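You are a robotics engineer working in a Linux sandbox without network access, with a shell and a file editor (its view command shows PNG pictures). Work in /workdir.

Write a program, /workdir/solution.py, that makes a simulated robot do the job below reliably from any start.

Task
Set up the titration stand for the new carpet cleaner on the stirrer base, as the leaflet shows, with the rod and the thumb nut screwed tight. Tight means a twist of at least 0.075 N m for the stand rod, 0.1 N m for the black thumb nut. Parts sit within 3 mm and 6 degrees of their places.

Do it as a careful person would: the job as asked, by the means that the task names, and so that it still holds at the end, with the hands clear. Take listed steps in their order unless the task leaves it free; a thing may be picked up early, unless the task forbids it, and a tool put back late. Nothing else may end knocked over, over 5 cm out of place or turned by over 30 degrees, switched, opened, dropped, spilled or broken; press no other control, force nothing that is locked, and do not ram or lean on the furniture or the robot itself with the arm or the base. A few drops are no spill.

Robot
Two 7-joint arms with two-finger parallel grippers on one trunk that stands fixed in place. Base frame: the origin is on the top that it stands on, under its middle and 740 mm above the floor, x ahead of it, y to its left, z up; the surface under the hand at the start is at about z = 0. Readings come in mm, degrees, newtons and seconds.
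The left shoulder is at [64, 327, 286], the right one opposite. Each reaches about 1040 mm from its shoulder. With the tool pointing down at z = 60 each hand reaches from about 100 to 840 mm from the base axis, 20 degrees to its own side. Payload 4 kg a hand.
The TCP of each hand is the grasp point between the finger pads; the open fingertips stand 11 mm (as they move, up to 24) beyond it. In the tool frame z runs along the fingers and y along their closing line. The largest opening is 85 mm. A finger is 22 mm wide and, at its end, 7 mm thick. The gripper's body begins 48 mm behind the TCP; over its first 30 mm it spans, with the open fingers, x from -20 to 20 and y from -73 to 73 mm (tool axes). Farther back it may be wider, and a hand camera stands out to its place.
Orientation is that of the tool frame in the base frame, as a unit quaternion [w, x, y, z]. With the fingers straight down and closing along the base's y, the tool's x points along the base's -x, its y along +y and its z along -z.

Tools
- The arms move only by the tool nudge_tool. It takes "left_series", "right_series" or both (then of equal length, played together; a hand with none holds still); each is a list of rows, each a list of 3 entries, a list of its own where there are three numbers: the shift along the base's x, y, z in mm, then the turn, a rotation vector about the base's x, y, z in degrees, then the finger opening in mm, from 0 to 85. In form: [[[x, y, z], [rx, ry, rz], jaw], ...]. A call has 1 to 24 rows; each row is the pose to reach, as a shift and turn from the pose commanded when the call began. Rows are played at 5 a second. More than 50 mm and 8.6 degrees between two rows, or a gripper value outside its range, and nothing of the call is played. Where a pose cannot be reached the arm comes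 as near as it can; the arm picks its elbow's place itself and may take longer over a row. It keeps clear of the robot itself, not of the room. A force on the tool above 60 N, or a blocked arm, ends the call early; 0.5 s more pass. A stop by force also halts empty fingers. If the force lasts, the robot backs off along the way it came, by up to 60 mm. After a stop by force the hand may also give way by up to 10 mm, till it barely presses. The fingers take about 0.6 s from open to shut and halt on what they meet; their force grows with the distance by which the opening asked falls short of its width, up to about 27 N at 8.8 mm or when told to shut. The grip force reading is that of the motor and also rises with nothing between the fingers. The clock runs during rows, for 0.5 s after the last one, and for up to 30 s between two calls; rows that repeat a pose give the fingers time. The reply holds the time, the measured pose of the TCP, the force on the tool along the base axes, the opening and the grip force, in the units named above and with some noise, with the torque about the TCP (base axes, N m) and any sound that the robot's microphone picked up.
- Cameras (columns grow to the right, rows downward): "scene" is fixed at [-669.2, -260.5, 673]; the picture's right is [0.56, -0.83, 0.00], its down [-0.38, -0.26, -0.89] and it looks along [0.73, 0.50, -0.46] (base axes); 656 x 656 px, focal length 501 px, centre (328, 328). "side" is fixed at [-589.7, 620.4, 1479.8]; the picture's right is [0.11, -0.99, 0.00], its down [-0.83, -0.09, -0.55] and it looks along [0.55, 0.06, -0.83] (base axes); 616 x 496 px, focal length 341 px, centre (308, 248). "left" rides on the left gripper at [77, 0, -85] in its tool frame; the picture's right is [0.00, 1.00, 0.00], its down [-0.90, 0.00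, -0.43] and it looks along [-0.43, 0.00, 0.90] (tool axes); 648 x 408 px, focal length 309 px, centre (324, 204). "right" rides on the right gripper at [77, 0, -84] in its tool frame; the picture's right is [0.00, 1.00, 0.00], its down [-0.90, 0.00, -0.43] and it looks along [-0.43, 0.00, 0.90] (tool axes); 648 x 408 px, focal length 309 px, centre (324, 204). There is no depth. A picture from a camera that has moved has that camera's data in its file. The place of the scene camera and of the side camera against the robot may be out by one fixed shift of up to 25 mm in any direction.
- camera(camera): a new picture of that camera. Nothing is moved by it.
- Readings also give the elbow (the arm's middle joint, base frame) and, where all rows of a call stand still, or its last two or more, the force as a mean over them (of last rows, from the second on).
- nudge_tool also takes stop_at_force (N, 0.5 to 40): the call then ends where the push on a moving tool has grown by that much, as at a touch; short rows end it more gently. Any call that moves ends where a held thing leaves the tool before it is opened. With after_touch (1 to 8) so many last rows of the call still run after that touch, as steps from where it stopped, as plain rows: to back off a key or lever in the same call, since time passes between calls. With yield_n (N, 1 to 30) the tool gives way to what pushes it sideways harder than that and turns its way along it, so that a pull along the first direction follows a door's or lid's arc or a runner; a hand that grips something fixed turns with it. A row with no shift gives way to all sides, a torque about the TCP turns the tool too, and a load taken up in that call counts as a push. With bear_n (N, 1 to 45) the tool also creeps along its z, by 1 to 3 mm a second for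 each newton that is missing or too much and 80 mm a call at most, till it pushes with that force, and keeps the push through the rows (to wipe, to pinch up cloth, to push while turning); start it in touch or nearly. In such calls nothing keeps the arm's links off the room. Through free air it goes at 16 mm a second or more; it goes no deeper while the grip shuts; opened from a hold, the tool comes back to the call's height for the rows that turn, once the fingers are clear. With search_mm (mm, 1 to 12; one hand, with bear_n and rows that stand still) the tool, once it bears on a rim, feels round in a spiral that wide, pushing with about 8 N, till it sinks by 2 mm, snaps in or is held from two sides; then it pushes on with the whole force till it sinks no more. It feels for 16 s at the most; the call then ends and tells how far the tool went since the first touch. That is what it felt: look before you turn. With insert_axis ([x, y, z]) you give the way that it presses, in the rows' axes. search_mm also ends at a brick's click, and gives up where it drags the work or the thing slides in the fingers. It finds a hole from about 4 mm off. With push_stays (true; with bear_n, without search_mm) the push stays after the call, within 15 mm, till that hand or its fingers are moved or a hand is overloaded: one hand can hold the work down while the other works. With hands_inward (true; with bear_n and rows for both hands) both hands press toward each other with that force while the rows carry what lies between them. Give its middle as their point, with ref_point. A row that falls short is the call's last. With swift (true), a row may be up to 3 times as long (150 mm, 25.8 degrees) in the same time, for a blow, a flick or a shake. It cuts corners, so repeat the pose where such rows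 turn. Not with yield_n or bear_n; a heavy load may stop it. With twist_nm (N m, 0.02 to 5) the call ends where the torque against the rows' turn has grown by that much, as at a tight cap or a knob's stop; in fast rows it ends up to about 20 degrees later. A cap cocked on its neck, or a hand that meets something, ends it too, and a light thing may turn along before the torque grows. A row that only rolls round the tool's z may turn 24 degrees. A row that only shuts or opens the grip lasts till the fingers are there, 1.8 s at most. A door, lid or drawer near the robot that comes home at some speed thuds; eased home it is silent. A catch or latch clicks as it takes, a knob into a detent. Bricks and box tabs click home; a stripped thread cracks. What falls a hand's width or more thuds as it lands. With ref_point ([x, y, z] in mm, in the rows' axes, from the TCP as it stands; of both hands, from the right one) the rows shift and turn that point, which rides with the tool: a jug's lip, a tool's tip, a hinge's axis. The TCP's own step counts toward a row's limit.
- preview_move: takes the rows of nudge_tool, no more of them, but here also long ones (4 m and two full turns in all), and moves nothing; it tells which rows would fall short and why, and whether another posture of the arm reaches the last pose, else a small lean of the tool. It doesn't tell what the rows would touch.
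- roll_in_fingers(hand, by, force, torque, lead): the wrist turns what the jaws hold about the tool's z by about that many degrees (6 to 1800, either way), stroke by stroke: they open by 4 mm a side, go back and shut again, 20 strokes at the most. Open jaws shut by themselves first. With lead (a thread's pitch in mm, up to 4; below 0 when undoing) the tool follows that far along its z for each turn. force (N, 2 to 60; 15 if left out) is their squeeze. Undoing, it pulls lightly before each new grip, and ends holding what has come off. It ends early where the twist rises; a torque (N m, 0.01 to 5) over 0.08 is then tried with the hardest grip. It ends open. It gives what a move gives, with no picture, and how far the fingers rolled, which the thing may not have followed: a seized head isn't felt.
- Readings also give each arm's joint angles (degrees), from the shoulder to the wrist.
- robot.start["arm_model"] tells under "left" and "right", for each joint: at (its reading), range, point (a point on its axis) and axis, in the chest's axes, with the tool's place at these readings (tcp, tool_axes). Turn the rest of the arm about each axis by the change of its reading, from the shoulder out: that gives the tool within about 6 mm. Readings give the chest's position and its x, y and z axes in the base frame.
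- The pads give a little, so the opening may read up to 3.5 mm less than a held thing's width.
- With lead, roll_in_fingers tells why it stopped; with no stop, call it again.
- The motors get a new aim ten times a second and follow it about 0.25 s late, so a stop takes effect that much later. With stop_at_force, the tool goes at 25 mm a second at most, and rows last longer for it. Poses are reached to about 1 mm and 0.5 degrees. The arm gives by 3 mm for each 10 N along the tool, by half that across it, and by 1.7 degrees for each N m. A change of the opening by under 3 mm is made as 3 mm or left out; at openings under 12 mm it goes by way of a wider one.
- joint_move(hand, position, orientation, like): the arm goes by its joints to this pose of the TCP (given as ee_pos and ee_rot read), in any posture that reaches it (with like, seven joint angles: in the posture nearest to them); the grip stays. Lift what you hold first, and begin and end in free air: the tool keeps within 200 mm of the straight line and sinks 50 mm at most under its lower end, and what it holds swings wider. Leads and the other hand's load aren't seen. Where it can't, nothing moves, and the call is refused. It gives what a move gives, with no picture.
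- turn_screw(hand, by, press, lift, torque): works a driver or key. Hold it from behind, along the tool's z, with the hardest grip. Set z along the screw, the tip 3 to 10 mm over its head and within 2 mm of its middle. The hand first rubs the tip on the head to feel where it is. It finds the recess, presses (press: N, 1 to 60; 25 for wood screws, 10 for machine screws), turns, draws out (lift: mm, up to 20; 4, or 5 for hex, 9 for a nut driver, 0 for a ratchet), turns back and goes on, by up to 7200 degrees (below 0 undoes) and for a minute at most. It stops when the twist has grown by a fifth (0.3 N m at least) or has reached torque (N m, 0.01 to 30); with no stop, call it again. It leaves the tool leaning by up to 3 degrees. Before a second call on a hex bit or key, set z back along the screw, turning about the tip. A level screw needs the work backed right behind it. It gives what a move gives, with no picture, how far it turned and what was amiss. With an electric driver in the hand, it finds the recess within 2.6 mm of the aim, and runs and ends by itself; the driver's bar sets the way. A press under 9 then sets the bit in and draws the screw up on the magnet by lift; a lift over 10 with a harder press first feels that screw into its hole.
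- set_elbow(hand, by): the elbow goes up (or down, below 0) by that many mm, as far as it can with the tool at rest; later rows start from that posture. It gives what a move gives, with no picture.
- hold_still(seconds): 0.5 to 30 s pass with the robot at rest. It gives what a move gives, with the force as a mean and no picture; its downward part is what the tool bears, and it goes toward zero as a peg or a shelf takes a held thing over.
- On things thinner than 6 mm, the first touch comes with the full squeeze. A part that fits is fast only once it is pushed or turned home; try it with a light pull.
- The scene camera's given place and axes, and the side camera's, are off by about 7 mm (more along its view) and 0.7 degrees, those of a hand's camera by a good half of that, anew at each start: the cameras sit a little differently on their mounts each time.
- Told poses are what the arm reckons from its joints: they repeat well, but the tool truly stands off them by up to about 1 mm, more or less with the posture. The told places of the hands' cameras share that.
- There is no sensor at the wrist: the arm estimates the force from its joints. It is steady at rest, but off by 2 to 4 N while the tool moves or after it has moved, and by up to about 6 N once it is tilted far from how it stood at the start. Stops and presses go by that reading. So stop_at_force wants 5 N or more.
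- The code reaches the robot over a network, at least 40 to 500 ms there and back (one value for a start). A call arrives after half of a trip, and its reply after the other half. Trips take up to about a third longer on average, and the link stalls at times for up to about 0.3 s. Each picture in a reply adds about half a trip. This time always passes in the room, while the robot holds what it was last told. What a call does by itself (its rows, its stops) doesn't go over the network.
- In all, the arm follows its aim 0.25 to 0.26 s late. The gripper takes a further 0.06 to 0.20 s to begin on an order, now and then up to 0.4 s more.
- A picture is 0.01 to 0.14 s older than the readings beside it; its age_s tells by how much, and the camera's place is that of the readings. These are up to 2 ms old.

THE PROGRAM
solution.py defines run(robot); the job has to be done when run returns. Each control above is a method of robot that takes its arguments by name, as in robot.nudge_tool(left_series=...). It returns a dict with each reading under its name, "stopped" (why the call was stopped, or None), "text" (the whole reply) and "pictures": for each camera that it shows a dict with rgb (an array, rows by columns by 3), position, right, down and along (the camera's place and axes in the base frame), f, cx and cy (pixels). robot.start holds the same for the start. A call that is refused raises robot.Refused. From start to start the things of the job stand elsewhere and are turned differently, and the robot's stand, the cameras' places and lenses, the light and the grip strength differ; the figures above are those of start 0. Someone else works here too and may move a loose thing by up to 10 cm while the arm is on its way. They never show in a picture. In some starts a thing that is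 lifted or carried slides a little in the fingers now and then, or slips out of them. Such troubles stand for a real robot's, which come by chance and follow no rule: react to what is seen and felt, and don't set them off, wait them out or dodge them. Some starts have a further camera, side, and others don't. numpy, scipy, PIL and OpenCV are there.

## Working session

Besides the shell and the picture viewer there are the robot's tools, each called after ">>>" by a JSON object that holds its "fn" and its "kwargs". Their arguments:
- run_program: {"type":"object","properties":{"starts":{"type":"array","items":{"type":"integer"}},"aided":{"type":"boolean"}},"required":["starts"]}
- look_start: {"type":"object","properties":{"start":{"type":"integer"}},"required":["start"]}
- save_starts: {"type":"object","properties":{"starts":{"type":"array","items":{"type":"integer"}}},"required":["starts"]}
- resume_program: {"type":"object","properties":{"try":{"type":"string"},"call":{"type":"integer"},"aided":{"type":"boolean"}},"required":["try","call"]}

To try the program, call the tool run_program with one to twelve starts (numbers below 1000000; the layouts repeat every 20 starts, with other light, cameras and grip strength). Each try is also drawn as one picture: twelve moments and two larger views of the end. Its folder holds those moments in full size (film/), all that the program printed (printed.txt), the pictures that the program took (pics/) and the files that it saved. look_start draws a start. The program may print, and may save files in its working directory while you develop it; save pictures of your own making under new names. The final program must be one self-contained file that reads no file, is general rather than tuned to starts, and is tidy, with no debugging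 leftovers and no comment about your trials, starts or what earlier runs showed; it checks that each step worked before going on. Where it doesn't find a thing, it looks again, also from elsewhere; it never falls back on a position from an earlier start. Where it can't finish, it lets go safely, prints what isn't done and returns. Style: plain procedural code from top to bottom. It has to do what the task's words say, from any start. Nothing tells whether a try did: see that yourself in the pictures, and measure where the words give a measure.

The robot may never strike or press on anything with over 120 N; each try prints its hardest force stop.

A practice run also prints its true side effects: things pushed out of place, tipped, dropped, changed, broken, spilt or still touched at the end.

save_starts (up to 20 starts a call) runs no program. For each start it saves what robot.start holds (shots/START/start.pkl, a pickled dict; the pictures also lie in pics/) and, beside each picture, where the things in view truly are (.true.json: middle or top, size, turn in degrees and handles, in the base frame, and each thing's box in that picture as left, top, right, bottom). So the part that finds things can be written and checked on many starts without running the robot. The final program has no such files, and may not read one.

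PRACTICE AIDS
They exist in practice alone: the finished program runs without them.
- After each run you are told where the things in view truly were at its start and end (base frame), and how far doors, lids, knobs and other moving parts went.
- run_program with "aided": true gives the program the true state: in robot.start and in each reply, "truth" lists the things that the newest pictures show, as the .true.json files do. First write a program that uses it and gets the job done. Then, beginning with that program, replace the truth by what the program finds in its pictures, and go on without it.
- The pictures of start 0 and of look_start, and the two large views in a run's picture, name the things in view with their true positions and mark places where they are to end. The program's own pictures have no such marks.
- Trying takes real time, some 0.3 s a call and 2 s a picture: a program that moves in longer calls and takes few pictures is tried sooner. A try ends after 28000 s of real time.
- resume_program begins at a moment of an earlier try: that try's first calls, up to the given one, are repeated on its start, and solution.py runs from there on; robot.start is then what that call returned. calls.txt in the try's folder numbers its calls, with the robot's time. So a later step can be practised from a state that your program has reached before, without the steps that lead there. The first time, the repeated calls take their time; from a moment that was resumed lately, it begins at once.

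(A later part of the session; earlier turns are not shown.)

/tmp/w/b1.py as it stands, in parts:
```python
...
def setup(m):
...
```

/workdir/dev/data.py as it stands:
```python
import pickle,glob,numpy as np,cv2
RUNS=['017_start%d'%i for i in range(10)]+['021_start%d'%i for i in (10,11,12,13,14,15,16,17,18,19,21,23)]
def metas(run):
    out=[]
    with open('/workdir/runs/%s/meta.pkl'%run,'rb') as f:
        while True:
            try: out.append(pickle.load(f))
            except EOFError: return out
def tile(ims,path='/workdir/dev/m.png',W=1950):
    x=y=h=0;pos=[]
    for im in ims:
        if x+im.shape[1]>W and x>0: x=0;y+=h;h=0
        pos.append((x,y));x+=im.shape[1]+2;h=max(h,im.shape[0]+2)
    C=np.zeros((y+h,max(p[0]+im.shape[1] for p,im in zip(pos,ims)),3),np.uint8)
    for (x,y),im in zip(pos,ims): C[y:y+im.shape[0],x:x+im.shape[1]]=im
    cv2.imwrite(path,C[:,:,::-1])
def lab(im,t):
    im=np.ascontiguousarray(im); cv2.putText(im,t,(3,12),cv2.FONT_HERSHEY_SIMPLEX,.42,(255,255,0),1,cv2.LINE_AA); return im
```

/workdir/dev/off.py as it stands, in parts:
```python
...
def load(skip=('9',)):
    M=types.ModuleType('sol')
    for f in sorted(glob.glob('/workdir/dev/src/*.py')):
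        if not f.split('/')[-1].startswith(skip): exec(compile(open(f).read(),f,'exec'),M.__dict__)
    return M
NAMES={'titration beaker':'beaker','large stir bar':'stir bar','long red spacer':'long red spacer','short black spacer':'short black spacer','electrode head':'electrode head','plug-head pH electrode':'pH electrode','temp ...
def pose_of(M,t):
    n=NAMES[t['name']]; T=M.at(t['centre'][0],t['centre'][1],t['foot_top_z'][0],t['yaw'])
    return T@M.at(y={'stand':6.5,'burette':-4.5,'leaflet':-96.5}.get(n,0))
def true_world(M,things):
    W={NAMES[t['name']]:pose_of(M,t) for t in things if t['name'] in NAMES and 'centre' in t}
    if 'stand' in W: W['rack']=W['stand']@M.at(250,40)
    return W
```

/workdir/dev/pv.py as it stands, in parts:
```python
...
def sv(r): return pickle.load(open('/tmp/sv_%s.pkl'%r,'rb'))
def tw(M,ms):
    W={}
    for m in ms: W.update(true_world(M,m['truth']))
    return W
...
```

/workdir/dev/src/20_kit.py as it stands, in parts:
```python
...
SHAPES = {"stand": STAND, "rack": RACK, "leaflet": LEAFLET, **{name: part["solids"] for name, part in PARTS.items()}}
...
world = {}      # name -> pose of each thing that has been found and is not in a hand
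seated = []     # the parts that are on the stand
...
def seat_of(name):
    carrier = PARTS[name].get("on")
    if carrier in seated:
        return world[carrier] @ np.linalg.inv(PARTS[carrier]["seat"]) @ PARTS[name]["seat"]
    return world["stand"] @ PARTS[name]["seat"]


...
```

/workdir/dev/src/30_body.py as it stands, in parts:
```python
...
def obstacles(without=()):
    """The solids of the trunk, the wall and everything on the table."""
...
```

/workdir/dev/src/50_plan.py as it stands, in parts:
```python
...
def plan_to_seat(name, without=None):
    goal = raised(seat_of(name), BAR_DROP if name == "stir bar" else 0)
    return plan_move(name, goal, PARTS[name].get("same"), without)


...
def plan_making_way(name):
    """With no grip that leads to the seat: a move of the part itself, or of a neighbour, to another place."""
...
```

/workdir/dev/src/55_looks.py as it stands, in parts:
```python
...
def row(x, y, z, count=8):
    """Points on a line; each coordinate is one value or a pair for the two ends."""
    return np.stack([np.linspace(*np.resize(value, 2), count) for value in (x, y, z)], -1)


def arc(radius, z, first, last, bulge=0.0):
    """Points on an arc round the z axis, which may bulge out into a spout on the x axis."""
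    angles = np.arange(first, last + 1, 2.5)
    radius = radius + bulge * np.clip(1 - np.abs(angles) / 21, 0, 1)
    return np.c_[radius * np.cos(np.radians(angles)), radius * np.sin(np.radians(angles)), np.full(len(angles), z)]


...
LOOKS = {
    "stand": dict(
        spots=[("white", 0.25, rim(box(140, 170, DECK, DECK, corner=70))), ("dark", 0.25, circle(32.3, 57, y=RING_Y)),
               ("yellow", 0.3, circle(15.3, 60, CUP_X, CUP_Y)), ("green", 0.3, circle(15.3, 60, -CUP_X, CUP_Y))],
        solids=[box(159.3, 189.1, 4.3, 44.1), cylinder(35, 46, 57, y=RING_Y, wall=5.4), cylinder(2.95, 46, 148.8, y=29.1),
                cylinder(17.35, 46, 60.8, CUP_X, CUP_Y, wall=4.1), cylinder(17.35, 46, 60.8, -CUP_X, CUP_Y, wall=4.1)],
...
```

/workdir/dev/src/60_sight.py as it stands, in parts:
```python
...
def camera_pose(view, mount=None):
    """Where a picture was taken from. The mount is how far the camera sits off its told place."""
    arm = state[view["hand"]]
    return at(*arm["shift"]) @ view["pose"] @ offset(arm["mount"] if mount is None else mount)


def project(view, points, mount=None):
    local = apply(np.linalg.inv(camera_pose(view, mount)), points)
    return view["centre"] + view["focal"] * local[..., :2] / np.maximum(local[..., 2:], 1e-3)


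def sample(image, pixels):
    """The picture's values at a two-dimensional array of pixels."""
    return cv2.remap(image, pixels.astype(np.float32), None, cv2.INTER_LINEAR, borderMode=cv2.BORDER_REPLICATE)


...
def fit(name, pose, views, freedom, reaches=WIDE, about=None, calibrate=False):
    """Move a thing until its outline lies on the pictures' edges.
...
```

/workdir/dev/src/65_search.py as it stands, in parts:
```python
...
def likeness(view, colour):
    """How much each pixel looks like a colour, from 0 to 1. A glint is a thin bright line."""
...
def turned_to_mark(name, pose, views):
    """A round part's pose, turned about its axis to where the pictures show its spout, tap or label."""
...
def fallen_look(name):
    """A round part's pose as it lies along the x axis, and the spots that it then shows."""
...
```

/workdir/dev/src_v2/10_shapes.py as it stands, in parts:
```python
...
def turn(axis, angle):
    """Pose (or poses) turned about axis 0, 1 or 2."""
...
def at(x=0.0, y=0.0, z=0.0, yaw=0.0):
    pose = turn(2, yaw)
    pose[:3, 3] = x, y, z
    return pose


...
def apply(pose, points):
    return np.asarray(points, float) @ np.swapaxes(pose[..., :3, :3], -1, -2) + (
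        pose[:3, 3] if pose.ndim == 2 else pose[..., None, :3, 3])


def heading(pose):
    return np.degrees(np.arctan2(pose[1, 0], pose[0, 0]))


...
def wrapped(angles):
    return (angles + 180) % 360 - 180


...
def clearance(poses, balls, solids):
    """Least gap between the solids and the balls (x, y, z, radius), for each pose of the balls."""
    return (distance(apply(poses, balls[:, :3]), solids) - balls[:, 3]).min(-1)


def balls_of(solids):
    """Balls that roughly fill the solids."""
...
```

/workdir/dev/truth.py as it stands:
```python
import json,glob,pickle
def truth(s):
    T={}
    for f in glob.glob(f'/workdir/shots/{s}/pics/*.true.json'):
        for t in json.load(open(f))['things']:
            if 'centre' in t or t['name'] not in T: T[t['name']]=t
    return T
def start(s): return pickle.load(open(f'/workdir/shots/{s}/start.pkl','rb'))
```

```bash
cd /workdir; for r in 021_start21 022_start11 022_start5 023_start1 023_start2 023_start5 025_start5 027_start0 028_start34; do echo "== $r"; grep -B3 -m2 "left the tool\|slipped" runs/$r/log.txt | cut -c1-170; done; cat dev/pv.py; ls runs/028_start34 runs/028_start34/film | head -40
```

```text
== 021_start21
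 139.9 plan stand rod right tilt 0.0 cost 2.0 [16. 16.] [0. 0.] 106.0 91.0
 163.7   load gripped stand rod op 12.0 F [0.3, 0.3, -1.9] [-0.  0.  0.] dyaw 0 [([355.0, -295.0, 98.0], -90.0, 0, [6.0, 189.0])]
 165.8   load lifted stand rod op 5.7 F [-0.1, -1.3, -3.2] [  0.1  -0.4 -40.7] dyaw 4 [([355.0, -295.0, 163.0], -86.0, 0, [71.0, 254.0])]
 165.8 TROUBLE stand rod slipped
== 022_start11
 520.6     recognise stir bar 0.81 err [-0.6 -0.   0. ] yaw -1 tilt 0
 522.3     recognise stir bar 0.52 err [0.1 0.3 0. ] yaw -1 tilt 0
 527.0     hold stir bar nan op 8.4 [0. 0. 0.] err [1.1 0.3 0. ] yaw 0 tilt 0
 528.8   arrival right 41.63722303260668 0.12057535448726919 stopped in row 4 (right hand): the held thing left the tool; the commanded pose is now the measured one time_
== 022_start5
 523.3     recognise electrode head 0.89 err [ 0.8 -0.1  0. ] yaw 0 tilt 0
 524.4     recognise electrode head 0.95 err [ 0.7 -0.2  0. ] yaw 0 tilt 0
 528.8     hold electrode head 0.91 op 58.1 [ 0.  -1.3  0. ] err [ 0.8  0.4 -0. ] yaw -0 tilt 0
 530.4   arrival left 12.990479681861755 0.22241565671992922 stopped in row 6 (left hand): the held thing left the tool; the commanded pose is now the measured one time_s
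== 023_start1
  89.2 s4-7-10 8.4 h 36.0 tilt 135 135 d [0. 0.] yaw 0
  97.9 s6-9 8.4 h 35.0 tilt 135 135 d [0. 7.] yaw 0
 106.8 s7-16 8.4 h 35.0 tilt 135 135 d [ 1. -7.] yaw 0
 111.8   arrival right 8.369203049509318 7.844919484939425e-15 stopped in row 3 (right hand): the held thing left the tool; the commanded pose is now the measured one tim
== 023_start2
  92.5 s4-7-10 8.5 h 36.0 tilt 90 90 d [0. 0.] yaw 0
 101.9 s6-9 8.5 h 36.0 tilt 90 90 d [0. 0.] yaw 0
 111.5 s7-16 8.5 h 36.0 tilt 90 45 d [0. 3.] yaw 0
 117.3   arrival right 8.921879486241698 0.1985081808125747 stopped in row 3 (right hand): the held thing left the tool; the commanded pose is now the measured one time_s
== 023_start5
  81.1 s4-7-10 8.4 h 36.0 tilt 0 0 d [-0.  0.] yaw 0
  89.2 s6-9 8.4 h 36.0 tilt 1 90 d [-0.7 -6.4] yaw -1
  97.4 s7-16 8.4 h 37.0 tilt 90 90 d [-0.  0.] yaw 4
 102.5   arrival left 5.48449826809271 0.6651131835427357 stopped in row 3 (left hand): the held thing left the tool; the commanded pose is now the measured one time_s: 1
== 025_start5
 908.9     hold temperature probe 0.79 op 13.3 [-0.  -0.1  0.1] err [ 0.1  0.5 -1. ] yaw -11 tilt 0
 908.9     stand 0.87 [ 0.  -0.1] -0.06
 908.9   in beaker 0.15 0.57 [-4.5  5.3] -11 err [0.1 0.2 0. ] yaw 179 tilt 180
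 913.8   arrival left 127.16621362650086 0.7248346835640358 stopped (left hand): the held thing left the tool; the commanded pose is now the measured one time_s: 913.8
== 027_start0
 794.7     recognise burette arm 0.89 err [-0.6  1.2  0. ] yaw -0 tilt 0
 796.3     recognise burette arm 0.95 err [-0.7  1.4  0. ] yaw -0 tilt 0
 800.8     hold burette arm 0.93 op 30.0 [ 0.  -1.2 -0. ] err [-0.7  0.7  0. ] yaw -0 tilt 0
 802.5   arrival left 35.625089879386344 0.2724150586341919 stopped in row 5 (left hand): the held thing left the tool; the commanded pose is now the measured one time_s:
== 028_start34
 738.2     hold temperature probe 0.74 op 13.6 [ 0.  -0.1 -0.2] err [-0.6 -0.5 -0.4] yaw -0 tilt 0
 738.2     stand 0.80 [-0.4 -0. ] 0.00
 738.2   in beaker 0.99 [ 1.  -0.2] 4 err [ 0.4 -0.2  0. ] yaw 0 tilt 0
 743.2   arrival left 1.0107441900866079 0.22921656127372195 stopped (left hand): the held thing left the tool; the commanded pose is now the measured one time_s: 743.2
# offline perception harness
import sys; sys.path.insert(0,'/workdir/dev')
from off import *
from data import *
import time
from scipy.spatial.transform import Rotation as Rot
def setup(M):
    M.world.clear(); M.state.clear()
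    for h in M.HANDS: M.state[h]=dict(mount=np.zeros(6),shift=np.zeros(3),load=None)
def setreadings(M,m):
    h=m['hand']; x,y,z,w=Rot.from_matrix(m['tool'][:3,:3]).as_quat()
    M.state['readings']={h+'_ee_pos':m['tool'][:3,3],h+'_ee_rot':[w,x,y,z],h+'_opening':m['opening'],**{k+'_joint angles':v for k,v in m['joints'].items()}}
def view(M,m):
    setreadings(M,m); v=M.view_of(m['hand'],m['pic']); v['m']=m; return v
def sv(r): return pickle.load(open('/tmp/sv_%s.pkl'%r,'rb'))
def tw(M,ms):
    W={}
    for m in ms: W.update(true_world(M,m['truth']))
    return W
def err(M,A,B):
    D=np.linalg.inv(B)@A; return np.r_[A[:3,3]-B[:3,3],M.heading(D)]
def draw(M,v,name,pose,s=3,pad=10,t='',gain=None,own=True):
    eye=M.apply(np.linalg.inv(pose),M.camera_pose(v)[:3,3]); P=M.apply(pose,M.outline(name,eye)[:,:3])
    ok=M.in_sight(v,P,M.screens_for(name)+(M.placed(pose,M.LOOKS[name].get('solids',M.SHAPES[name])) if name!='beaker' else []))
    px=M.project(v,P); lo=np.clip(px.min(0)-pad,0,[640,400]).astype(int); hi=np.clip(px.max(0)+pad,lo+8,[648,408]).astype(int)
    im=v['m']['pic']['rgb'][lo[1]:hi[1],lo[0]:hi[0]]
    if gain: im=np.clip(im*(gain/np.percentile(im,98)),0,255).astype(np.uint8)
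    im=cv2.resize(im,None,fx=s,fy=s,interpolation=cv2.INTER_CUBIC)
    for p in (px[ok]-lo+.5)*s-.5: cv2.circle(im,(int(round(p[0]*8)),int(round(p[1]*8))),6,(255,0,255),-1,cv2.LINE_AA,3)
    return lab(im,t)
runs/028_start34:
calls.txt
film
film.png
log.txt
meta.pkl
pics
printed.txt
solution.py

runs/028_start34/film:
00_0s.png
01_34s.png
02_71s.png
03_102s.png
04_131s.png
05_209s.png
06_260s.png
07_380s.png
08_492s.png
09_611s.png
10_846s.png
11_918s.png
```

View /workdir/runs/028_start34/film.png

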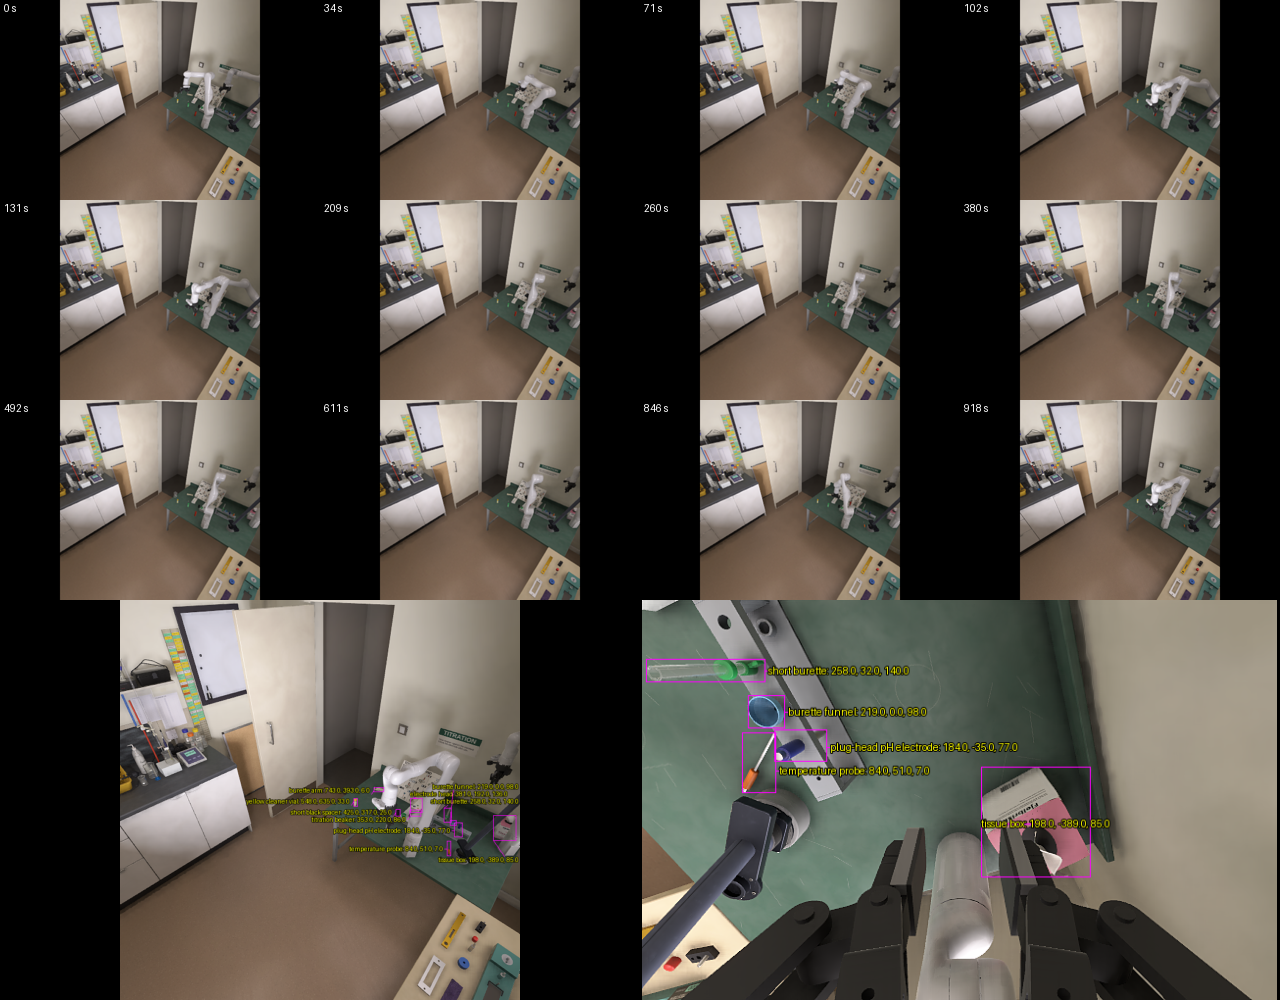

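```bash
cd /workdir; cat > /tmp/w/v1.py <<'E'
import sys; sys.path.insert(0,'/tmp/w')
from b1 import *
import pv
ims=[]
for run in ['028_start32','028_start26','028_start24']:
    ms=[m for m in metas(run) if m['tag'].startswith('look_from') and m['t']>1100]
    print(run,len(ms))
    for i,m in enumerate(ms[:8]):
        v=setup(m); v['m']=m; name='yellow vial' if i<4 else 'green vial'
        W=true_world(M,m['truth'])
        if name not in W: continue
        c=M.project(v,M.apply(W[name],[0,0,33])); x,y=int(c[0]),int(c[1])
        im=cv2.resize(m['pic']['rgb'][y-45:y+45,x-28:x+28],None,fx=4,fy=4,interpolation=cv2.INTER_CUBIC)
        eye=M.apply(np.linalg.inv(W[name]),M.camera_pose(v)[:3,3])
        ims.append(lab(im,'%s az %.0f'%(run[9:],np.degrees(np.arctan2(eye[1],eye[0])))))
tile(ims,W=1820)
E
python3 /tmp/w/v1.py
python3 - <<'E'
import json,glob,numpy as np,sys
sys.path.insert(0,'/workdir/dev')
from off import *
M=load()
for s in range(20):
    T={}
    for f in glob.glob('/workdir/shots/%d/pics/*.true.json'%s):
        d=json.load(open(f))
        for t in (d if isinstance(d,list) else d.get('things',d.get('truth',[]))): T[t['name']]=t
    if 'titration stirrer base' not in T: print(s,list(T)); continue
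    S=pose_of(M,T['titration stirrer base'])
    print(s,[(n,np.round(M.apply(np.linalg.inv(S),t['centre'])).astype(int).tolist(),t.get('size')) for n,t in T.items() if n not in NAMES and 'centre' in t])
E
```

```text
028_start32 6
0 []
1 []
2 []
3 [('tissue box', [540, 300, 85], [115.0, 115.0, 169.0])]
4 []
5 []
6 []
7 []
8 [('light switch rocker', [-445, 419, 453], None)]
9 []
10 [('light switch rocker', [-445, 420, 453], None)]
11 []
12 []
13 [('tissue box', [540, 300, 85], [115.0, 115.0, 169.0])]
14 []
15 [('light switch rocker', [-445, 419, 453], None)]
16 []
17 []
18 []
19 []Traceback (most recent call last):
  File "/tmp/w/v1.py", line 13, in <module>
    im=cv2.resize(m['pic']['rgb'][y-45:y+45,x-28:x+28],None,fx=4,fy=4,interpolation=cv2.INTER_CUBIC)
cv2.error: OpenCV(4.12.0) /io/opencv/modules/imgproc/src/resize.cpp:4208: error: (-215:Assertion failed) !ssize.empty() in function 'resize'
```

View /workdir/dev/m.png

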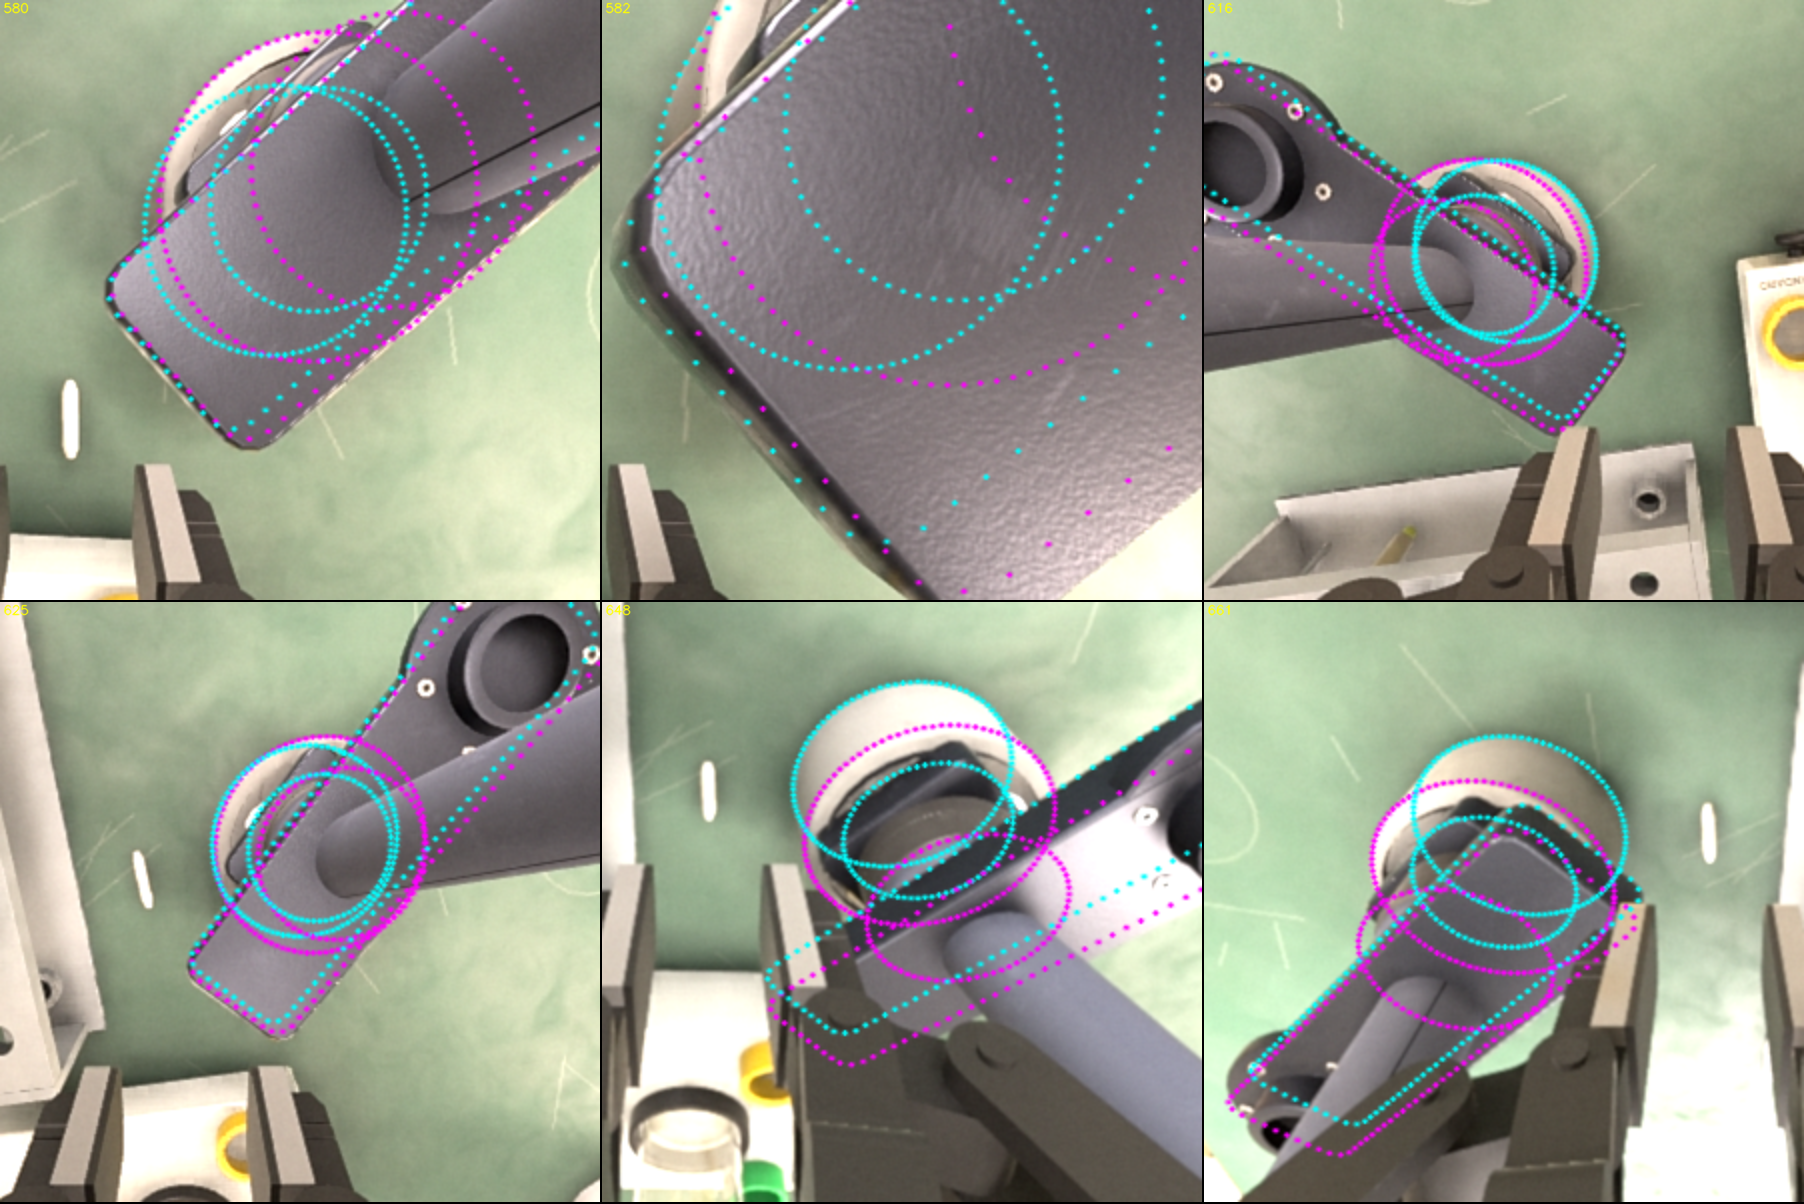

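```bash
cd /workdir; cat > /tmp/w/v0.py <<'E'
import sys; sys.path.insert(0,'/tmp/w')
from b1 import *
import os
def vial_sets(runs):
    for run in runs:
        f='/tmp/w/vs_%s.pkl'%run
        if not os.path.exists(f):
            ms=[m for m in metas(run) if m['tag'].startswith('look_from') and 'funnel' in m['seated']]
            pickle.dump(ms,open(f,'wb'))
        ms=pickle.load(open(f,'rb'))
        for name in M.VIALS:
            own=[m for m in ms if ('yellow vial' in m['seated'])==(name=='green vial')][:4]
            if own: yield run,name,own
R28=['028_start%d'%i for i in (22,24,25,26,27,29,30,32,33)]+['027_start0','027_start3','026_start2','026_start5']
E
cat > /tmp/w/v1.py <<'E'
from v0 import *
ims=[]
for run,name,ms in vial_sets(['028_start32','028_start26','028_start24']):
    for i,m in enumerate(ms):
        v=setup(m); v['m']=m
        W=true_world(M,m['truth'])
        if name not in W: continue
        c=M.project(v,M.apply(W[name],[0,0,33])); x,y=int(c[0]),int(c[1])
        im=cv2.resize(m['pic']['rgb'][y-45:y+45,x-28:x+28],None,fx=4,fy=4,interpolation=cv2.INTER_CUBIC)
        eye=M.apply(np.linalg.inv(W[name]),M.camera_pose(v)[:3,3])
        ims.append(lab(im,'%s az %.0f'%(run[9:],np.degrees(np.arctan2(eye[1],eye[0])))))
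tile(ims,W=1820)
E
cd /tmp/w; python3 v1.py
```

```text
(no output)
```

View /workdir/dev/m.png

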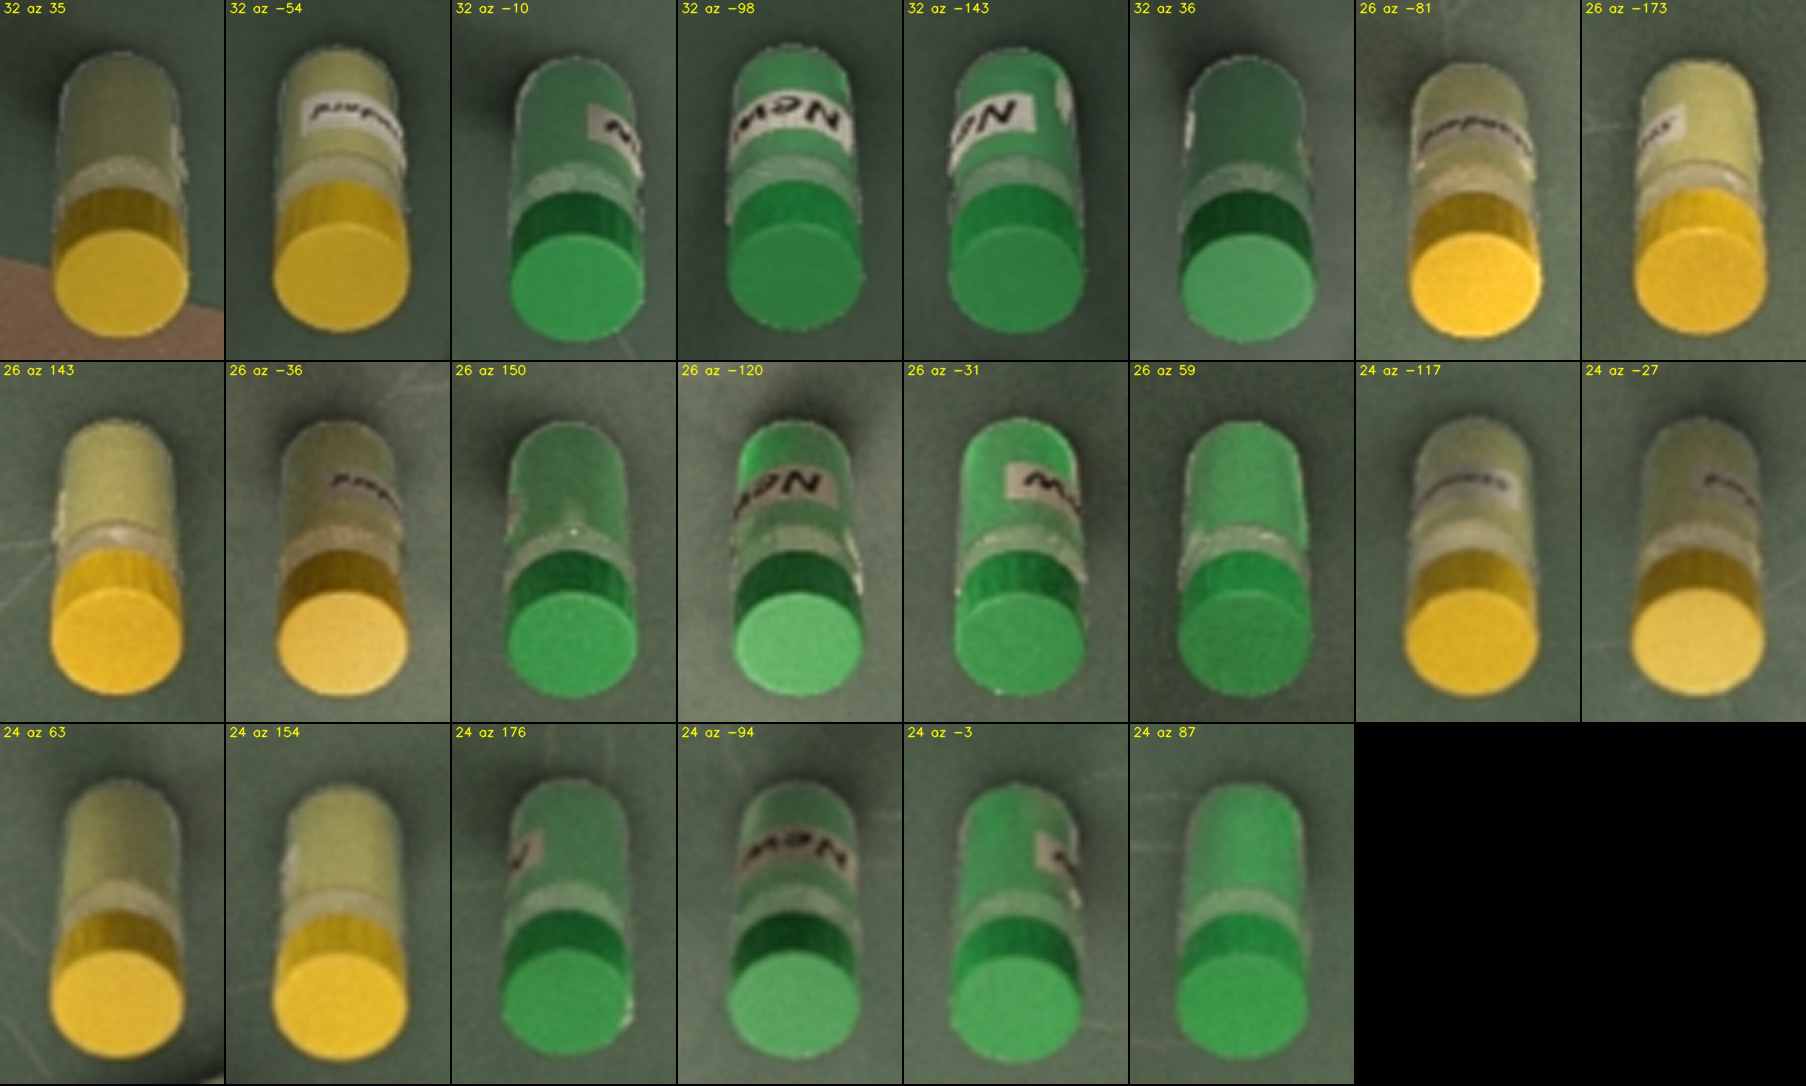

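```bash
cd /tmp/w; cat > v2.py <<'E'
from v0 import *
def tints(v):
    return cv2.transform(np.log(v['image']+6),np.array([[1/3,1/3,1/3],[1,-1,0],[0,-1,1]]))
def prof(name,pose,views,refit,mode):
    A=np.arange(0,360,1.0); zs=(23,25.5,28,30.5,33); out=[]
    for v in views:
        p=M.fit(name,pose,[v],(1.5,1.5,0,0,0,0),M.NARROW)[0] if refit else pose
        ring=np.array([np.c_[12.5*np.cos(np.radians(A)),12.5*np.sin(np.radians(A)),np.full(360,z)] for z in zs])
        px=M.project(v,M.apply(p,ring))
        eye=M.apply(np.linalg.inv(p),M.camera_pose(v)[:3,3]); az=np.degrees(np.arctan2(eye[1],eye[0]))
        w=np.clip(np.cos(np.radians(A-az)),0,1)
        T=tints(v)
        if mode=='like': f=M.sample(M.likeness(v,'plain'),px).mean(0)
        elif mode=='lin': f=(M.sample(T[...,2],px)+M.sample(T[...,1],px)*(name=='green vial')).mean(0)
        out.append((f,w))
    return out
def est(out,half,e0=-160,e1=-20):
    k=np.zeros(360)
    score=np.zeros(360)
    for f,w in out:
        d=sum(np.roll(f,-i)-np.roll(f,i) for i in range(1,half+1))/half
        ww=np.minimum(np.roll(w,half),np.roll(w,-half))
        g=d*ww
        score+=np.roll(g,-e0)-np.roll(g,-e1)
    return M.wrapped(score.argmax()),score.max()
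res=[]
for run,name,ms in vial_sets(R28):
    views=[setup(m) for m in ms]; W=tw={}
    for m in ms: W.update(true_world(M,m['truth']))
    T=W[name]; pose=M.fit(name,T,views,M.FLAT)[0]
    a=M.heading(np.linalg.inv(T)@M.turned_to_mark(name,pose,views)); row=[a]
    for refit in (0,1):
        for mode in ('like','lin'):
            o=prof(name,pose,views,refit,mode)
            row+=[est(o,h)[0] for h in (8,16)]
    print(run,name[:5],len(ms),np.round(row)); res.append(row)
res=np.array(res); print(res.mean(0),res.std(0),np.abs(res).max(0),sep='\n')
E
python3 v2.py
```

```text
028_start22 yello 4 [-5. -3. -3. -2. -2. -4. -4. -3. -3.]
028_start22 green 4 [ 2.  1.  1. -1.  0.  1.  1. -1. -1.]
028_start24 yello 4 [-3. -1. -1. -2. -2. -1. -1. -1. -1.]
028_start24 green 4 [0. 0. 0. 1. 1. 0. 0. 1. 1.]
028_start25 yello 4 [ 2.  0.  0. -1. -1.  0.  0. -1.  0.]
028_start25 green 4 [2. 1. 1. 0. 0. 1. 1. 1. 0.]
028_start26 yello 4 [-0. -1. -1. -1. -2. -1. -1. -1. -2.]
028_start26 green 4 [-0.  0.  0.  2.  1. -1.  0.  2.  1.]
028_start27 yello 4 [-0.  0.  0.  0.  0.  0.  0.  0.  0.]
028_start27 green 4 [-3.  0.  0.  0.  1.  0. -1.  0.  0.]
028_start29 yello 4 [ 0.  0.  0. -1.  0.  0.  0. -1. -1.]
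028_start29 green 4 [-0. -1.  0. -2. -2.  0.  0. -2. -2.]
028_start30 yello 4 [-3. -3. -3. -2. -3. -2. -2. -1. -2.]
028_start30 green 4 [-0. -1. -1. -2. -2. -1. -1. -1. -1.]
028_start32 yello 2 [10.  4.  4.  3.  2.  5.  4.  3.  2.]
028_start32 green 4 [-3.  0.  0. -1.  0.  0.  0. -1.  1.]
028_start33 yello 4 [ 3.  1.  1.  0.  0.  0.  0. -1. -1.]
028_start33 green 4 [ 0.  1.  1. -1. -1.  0.  0. -1. -1.]
027_start0 yello 4 [ 0.  0.  0.  0.  0.  0.  0. -1. -1.]
027_start0 green 4 [2. 1. 1. 1. 1. 1. 1. 1. 1.]
027_start3 yello 4 [3. 1. 1. 0. 0. 1. 1. 0. 0.]
027_start3 green 4 [-3. -2. -1.  1.  1. -1. -1.  2.  2.]
[ 0.34 -0.09  0.   -0.36 -0.36 -0.09 -0.14 -0.27 -0.36]
[2.95 1.47 1.41 1.33 1.3  1.56 1.42 1.39 1.3 ]
[10.  4.  4.  3.  3.  5.  4.  3.  3.]
```

```bash
cd /tmp/w; cat > v3.py <<'E'
from v0 import *
import itertools
def mk(spec): return [("plain", w, np.vstack([M.arc(12.5, z, a, b) for z in (23, 25.5, 28, 30.5, 33)])) for w,a,b in spec]
V={'old':mk(((1.4,-160,-20),(-2.2,-17.5,197.5))),
   'edge':mk(((1,-157.5,-145),(1,-35,-22.5),(-1,-175,-162.5),(-1,-17.5,-5))),
   'both':mk(((1,-157.5,-145),(1,-35,-22.5),(-1,-175,-162.5),(-1,-17.5,-5),(1,-145,-35),(-1,-5,185))),
   'both20':mk(((1,-157.5,-140),(1,-40,-22.5),(-1,-180,-162.5),(-1,-17.5,0),(1,-140,-40))),
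   }
res=[]
for run,name,ms in vial_sets(R28):
    views=[setup(m) for m in ms]; W=tw={}
    for m in ms: W.update(true_world(M,m['truth']))
    T=W[name]
    for sub in [views]+[list(c) for c in itertools.combinations(views,2)]:
        pose=M.fit(name,T,sub,M.FLAT)[0]@M.turn(2,np.random.uniform(0,360)); row=[len(sub)]
        for k in V:
            M.LOOKS[name]['mark']=V[k]; row.append(M.heading(np.linalg.inv(T)@M.turned_to_mark(name,pose,sub)))
        res.append(row)
res=np.array(res)
for n in (4,2):
    r=np.abs(res[res[:,0]==n][:,1:]); print(n,len(r),np.percentile(r,[50,80,90,100],axis=0))
E
python3 v3.py
```

```text
4 21 [[1.01 0.92 0.92 0.85]
 [2.33 1.69 1.69 1.2 ]
 [2.98 2.98 2.98 2.91]
 [6.2  3.7  6.2  6.2 ]]
2 128 [[  5.75   3.09   3.09   3.93]
 [ 56.56  32.87  32.87  40.35]
 [ 69.52  65.42  63.6   66.6 ]
 [124.29 121.79 121.79 121.79]]
```

```bash
cd /tmp/w; cat > neg.py <<'E'
from b1 import *
for run in ['028_start%d'%i for i in (22,24,26,28,30,32,34)]:
    neg=[];pos=[]
    for m in metas(run):
        if 'stand' not in m['world'] or m['t']<100 or m['t']>900: continue
        if m['load']: continue
        v=setup(m); S=M.seat_of('beaker')
        W=true_world(M,m['truth']); there='beaker' in W and np.linalg.norm(W['beaker'][:3,3]-S[:3,3])<4
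        if np.linalg.norm(M.camera_pose(v)[:3,3]-S[:3,3])>350: continue
        if not there and 'beaker' in m['seated']: continue
        M.world.pop('beaker',None)
        s=M.fit('beaker',S,[v],(3,3,0,0,0,4))[1]
        (pos if there else neg).append(s)
    print(run,'neg',np.round(neg,2),'\n   pos',np.round(pos,2))
E
python3 neg.py
```

```text
028_start22 neg [0.18 0.25 0.2  0.12 0.21 0.13 0.13 0.24 0.23 0.14 0.16 0.17 0.22 0.22 0.17 0.24 0.17 0.27 0.27 0.16] 
   pos [0.67 0.29  nan 0.76  nan  nan  nan]
028_start24 neg [0.21 0.18 0.18 0.14 0.2  0.11 0.15 0.2  0.18 0.23 0.56  nan] 
   pos [0.6  0.56  nan 0.85  nan 0.52  nan  nan]
028_start26 neg [0.24 0.17 0.23 0.24 0.18 0.23 0.07 0.21 0.13 0.19 0.26  nan  nan] 
   pos [0.46 0.61 0.56 0.53  nan 0.44  nan  nan  nan]
028_start28 neg [0.18 0.14 0.22 0.25 0.12 0.2  0.18 0.24 0.12 0.2  0.27 0.24 0.25  nan  nan] 
   pos [0.49]
028_start30 neg [0.17 0.18 0.12 0.07 0.17 0.12 0.09 0.19 0.14 0.14 0.15 0.15 0.22 0.24 0.17 0.21  nan  nan] 
   pos [0.49 0.46 0.71 0.9  0.66  nan 0.49 0.57]
028_start32 neg [0.18 0.17 0.06 0.17 0.11 0.18 0.18 0.06 0.17 0.13 0.18 0.23  nan  nan] 
   pos [0.56 0.46  nan 0.55  nan  nan  nan  nan]
028_start34 neg [0.16 0.17 0.16 0.07 0.2  0.16 0.16 0.23 0.1  0.21 0.11 0.18 0.26  nan  nan] 
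   pos [0.65 0.71  nan  nan  nan  nan]
```

```bash
cd /tmp/w; cat > mc2.py <<'E'
# planner on parts lying between their origin and the stand
import sys; sys.path.insert(0,'/workdir/dev')
from pv import *
import collections
M=load(); M.note=print; rng=np.random.default_rng(int(sys.argv[1])+int(sys.argv[3])); n_=int(sys.argv[2]); bad=[];C=collections.defaultdict(collections.Counter)
def solve(n):
    for k in range(4):
        if M.plan_to_seat(n): return k
        try: mv,q,place=M.plan_making_way(n); M.world[mv]=place@M.turn(2,q['turn'])
        except M.Trouble: return -1
    return -1
t0=time.time()
for r in RUNS[:20][int(sys.argv[1])::2]:
    setup(M); M.seated.clear(); M.world.update(tw(M,sv(r)))
    for n in M.PARTS:
        if 'fallen' in M.LOOKS[n]:
            W=dict(M.world)
            for k in range(n_):
                for _ in range(100):
                    s=rng.uniform(0,1); c=s*W[n][:2,3]+(1-s)*M.seat_of(n)[:2,3]+rng.normal(size=2)*60
                    P=M.at(*c,0,rng.uniform(0,360))@M.fallen_look(n)[0]@M.turn(2,rng.uniform(0,360))
                    if M.clearance(P,M.balls_of(M.SHAPES[n]),M.obstacles(without=[n]))>0 and P[0,3]>-30: break
                else: continue
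                M.world[n]=P; k=solve(n); C[n][k]+=1
                if k<0: bad.append((r,n,dict(W,**{n:P}),list(M.seated))); print(r[9:],n,c,'gap %.0f'%M.clearance(P,M.balls_of(M.SHAPES[n]),M.obstacles(without=[n])),'stand frame',M.apply(np.linalg.inv(W['stand']),[*c,0])[:2],flush=True)
                M.world.update(W)
        M.world[n]=M.seat_of(n); M.seated.append(n)
for n in C: print(n,dict(C[n]))
print(time.time()-t0); pickle.dump(bad,open('/tmp/w/badl%s.pkl'%sys.argv[1],'wb'))
E
(OMP_NUM_THREADS=1 timeout 560 python3 mc2.py 0 1 0 > o0.txt 2>&1 & OMP_NUM_THREADS=1 timeout 560 python3 mc2.py 1 1 0 > o1.txt 2>&1; wait); cat o0.txt o1.txt
```

```text
0 pH electrode [ 204.47 -100.15] gap 1 stand frame [131.3 100. ]
0 funnel [ -17.57 -126.76] gap 27 stand frame [307.11 -38.19]
2 thumb nut [ 285.47 -302.91] gap 29 stand frame [207.91 -29.03]
4 stand rod [ 31.04 -76.67] gap 8 stand frame [237.33 -39.23]
4 temperature probe [ 56.77 -81.3 ] gap 10 stand frame [222.4  -17.76]
4 pH electrode [ 62.49 -28.14] gap 12 stand frame [180.78 -51.31]
4 thumb nut [345.52  75.13] gap 1 stand frame [-92.38  75.79]
4 funnel [139.27 -13.66] gap 3 stand frame [116.24  -7.26]
4 yellow vial [348.47 102.65] gap 2 stand frame [-113.93   58.43]
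6 stand rod [330.31 109.16] gap 5 stand frame [94.42 41.69]
6 temperature probe [224.93 142.06] gap 4 stand frame [145.67 -56.09]
6 burette [201.53 166.48] gap 19 stand frame [144.95 -89.91]
6 thumb nut [436.86 118.49] gap 0 stand frame [ 12.48 110.44]
6 funnel [325.08 -13.41] gap 28 stand frame [184.79 124.66]
8 temperature probe [ 50.3  -58.03] gap 12 stand frame [210.52 -38.79]
8 short black spacer [320.93 120.68] gap 10 stand frame [-107.21   26.21]
8 thumb nut [353.69  21.63] gap 10 stand frame [-60.33 119.4 ]
8 green vial [385.82  86.98] gap 18 stand frame [-129.26   95.92]
10 temperature probe [ 264.56 -270.39] gap 32 stand frame [175.39 -49.94]
10 burette [ 299.95 -258.47] gap 4 stand frame [163.47 -14.55]
10 funnel [ 287.18 -232.39] gap 16 stand frame [137.39 -27.32]
10 yellow vial [183.28 454.78] gap 88 stand frame [-549.78 -131.22]
12 stand rod [323.2  104.82] gap 10 stand frame [102.51  39.73]
12 pH electrode [ 189.67 -113.  ] gap 3 stand frame [350.96  99.33]
12 burette [268.06 132.01] gap 4 stand frame [122.29 -18.48]
12 green vial [566.73 264.38] gap 42 stand frame [-182.51   99.11]
14 stand rod [371.15  66.88] gap 1 stand frame [ 95.44 100.46]
14 pH electrode [403.24  89.98] gap 4 stand frame [ 56.42 106.82]
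14 burette [161.96  76.73] gap 52 stand frame [236.4  -54.42]
16 long red spacer [127.61 222.62] gap 19 stand frame [ -42.59 -182.58]
16 beaker [124.76 174.89] gap 7 stand frame [  -6.83 -150.84]
16 temperature probe [ 52.29 -49.44] gap 0 stand frame [203.05 -43.46]
16 pH electrode [ 57.59 -52.18] gap 2 stand frame [201.23 -37.77]
16 short black spacer [328.37 117.27] gap 5 stand frame [-110.06   33.88]
16 yellow vial [225.42 214.  ] gap 5 stand frame [-105.66 -107.32]
18 stand rod [207.37 -46.12] gap 4 stand frame [91.04 63.85]
18 temperature probe [ 53.28 -29.5 ] gap 8 stand frame [188.25 -56.86]
18 pH electrode [ 165.12 -186.34] gap 5 stand frame [220.07 133.12]
18 burette [237.86 -85.78] gap 16 stand frame [ 97.53 113.46]
18 thumb nut [ 82.25 -23.63] gap 20 stand frame [163.61 -40.52]
18 funnel [ 40.12 -94.37] gap 13 stand frame [243.42 -20.3 ]
18 yellow vial [229.9  198.26] gap 5 stand frame [-97.69 -93.02]
stand rod {0: 4, -1: 5, 1: 1}
long red spacer {0: 9, -1: 1}
beaker {0: 2, 1: 7, -1: 1}
temperature probe {0: 4, -1: 6}
pH electrode {-1: 6, 0: 4}
short black spacer {0: 8, -1: 2}
burette {1: 4, 0: 1, -1: 5}
thumb nut {0: 5, -1: 5}
funnel {-1: 5, 0: 5}
yellow vial {1: 4, 0: 2, -1: 4}
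green vial {1: 5, 0: 3, -1: 2}
102.84624242782593
1 temperature probe [ 179.84 -309.76] gap 41 stand frame [ 164.76 -134.66]
1 thumb nut [ 397.4  -355.77] gap 3 stand frame [210.77  82.9 ]
3 thumb nut [ 292.92 -256.37] gap 15 stand frame [111.37 -21.58]
3 funnel [ 425.71 -183.77] gap 1 stand frame [ 38.77 111.21]
3 green vial [595.38 379.96] gap 88 stand frame [-524.96  280.88]
5 temperature probe [176.6  180.68] gap 12 stand frame [ 152.53 -117.57]
5 burette [235.88  94.88] gap 4 stand frame [171.29 -14.99]
5 thumb nut [150.27 234.52] gap 65 stand frame [ 133.08 -174.26]
7 burette [302.01 -37.54] gap 15 stand frame [218.17 125.41]
9 stand rod [491.89 226.96] gap 10 stand frame [-103.13   72.64]
9 burette [317.05  17.26] gap 4 stand frame [168.78  97.3 ]
11 temperature probe [299.63 -37.28] gap 28 stand frame [219.66 123.55]
11 thumb nut [297.53 -38.21] gap 40 stand frame [221.81 122.71]
13 beaker [ 194.94 -230.54] gap 16 stand frame [ 135.54 -119.56]
13 pH electrode [ 455.77 -240.66] gap 10 stand frame [145.66 141.27]
13 burette [ 430.81 -213.18] gap 3 stand frame [118.18 116.31]
13 thumb nut [196.75 -92.91] gap 7 stand frame [  -2.09 -117.75]
15 stand rod [212.08 -87.28] gap 5 stand frame [116.82  96.29]
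15 temperature probe [ 51.64 -72.2 ] gap 24 stand frame [219.6  -27.82]
15 pH electrode [ 193.21 -204.19] gap 68 stand frame [212.83 165.61]
15 burette [170.51 -25.62] gap 5 stand frame [102.61  23.29]
17 pH electrode [120.38   7.88] gap 9 stand frame [114.36 -35.85]
17 burette [ 96.94 -44.93] gap 6 stand frame [168.29 -15.07]
17 thumb nut [273.66 -78.54] gap 27 stand frame [ 67.09 133.65]
17 funnel [118.96 -18.84] gap 6 stand frame [134.27 -17.95]
17 yellow vial [355.03 -11.5 ] gap 17 stand frame [-37.85 143.78]
17 green vial [137.16 154.93] gap 2 stand frame [  -1.47 -127.96]
19 burette [307.02 120.8 ] gap 6 stand frame [102.66  16.99]
19 green vial [776.52 363.93] gap 74 stand frame [-401.24  177.06]
stand rod {0: 8, -1: 2}
long red spacer {0: 9, 1: 1}
beaker {1: 4, 0: 5, -1: 1}
temperature probe {-1: 4, 0: 6}
pH electrode {0: 6, -1: 3, 1: 1}
short black spacer {0: 10}
burette {0: 3, -1: 7}
thumb nut {-1: 6, 0: 4}
funnel {0: 8, -1: 2}
yellow vial {0: 3, 1: 6, -1: 1}
green vial {1: 5, -1: 3, 0: 2}
87.19088339805603
```

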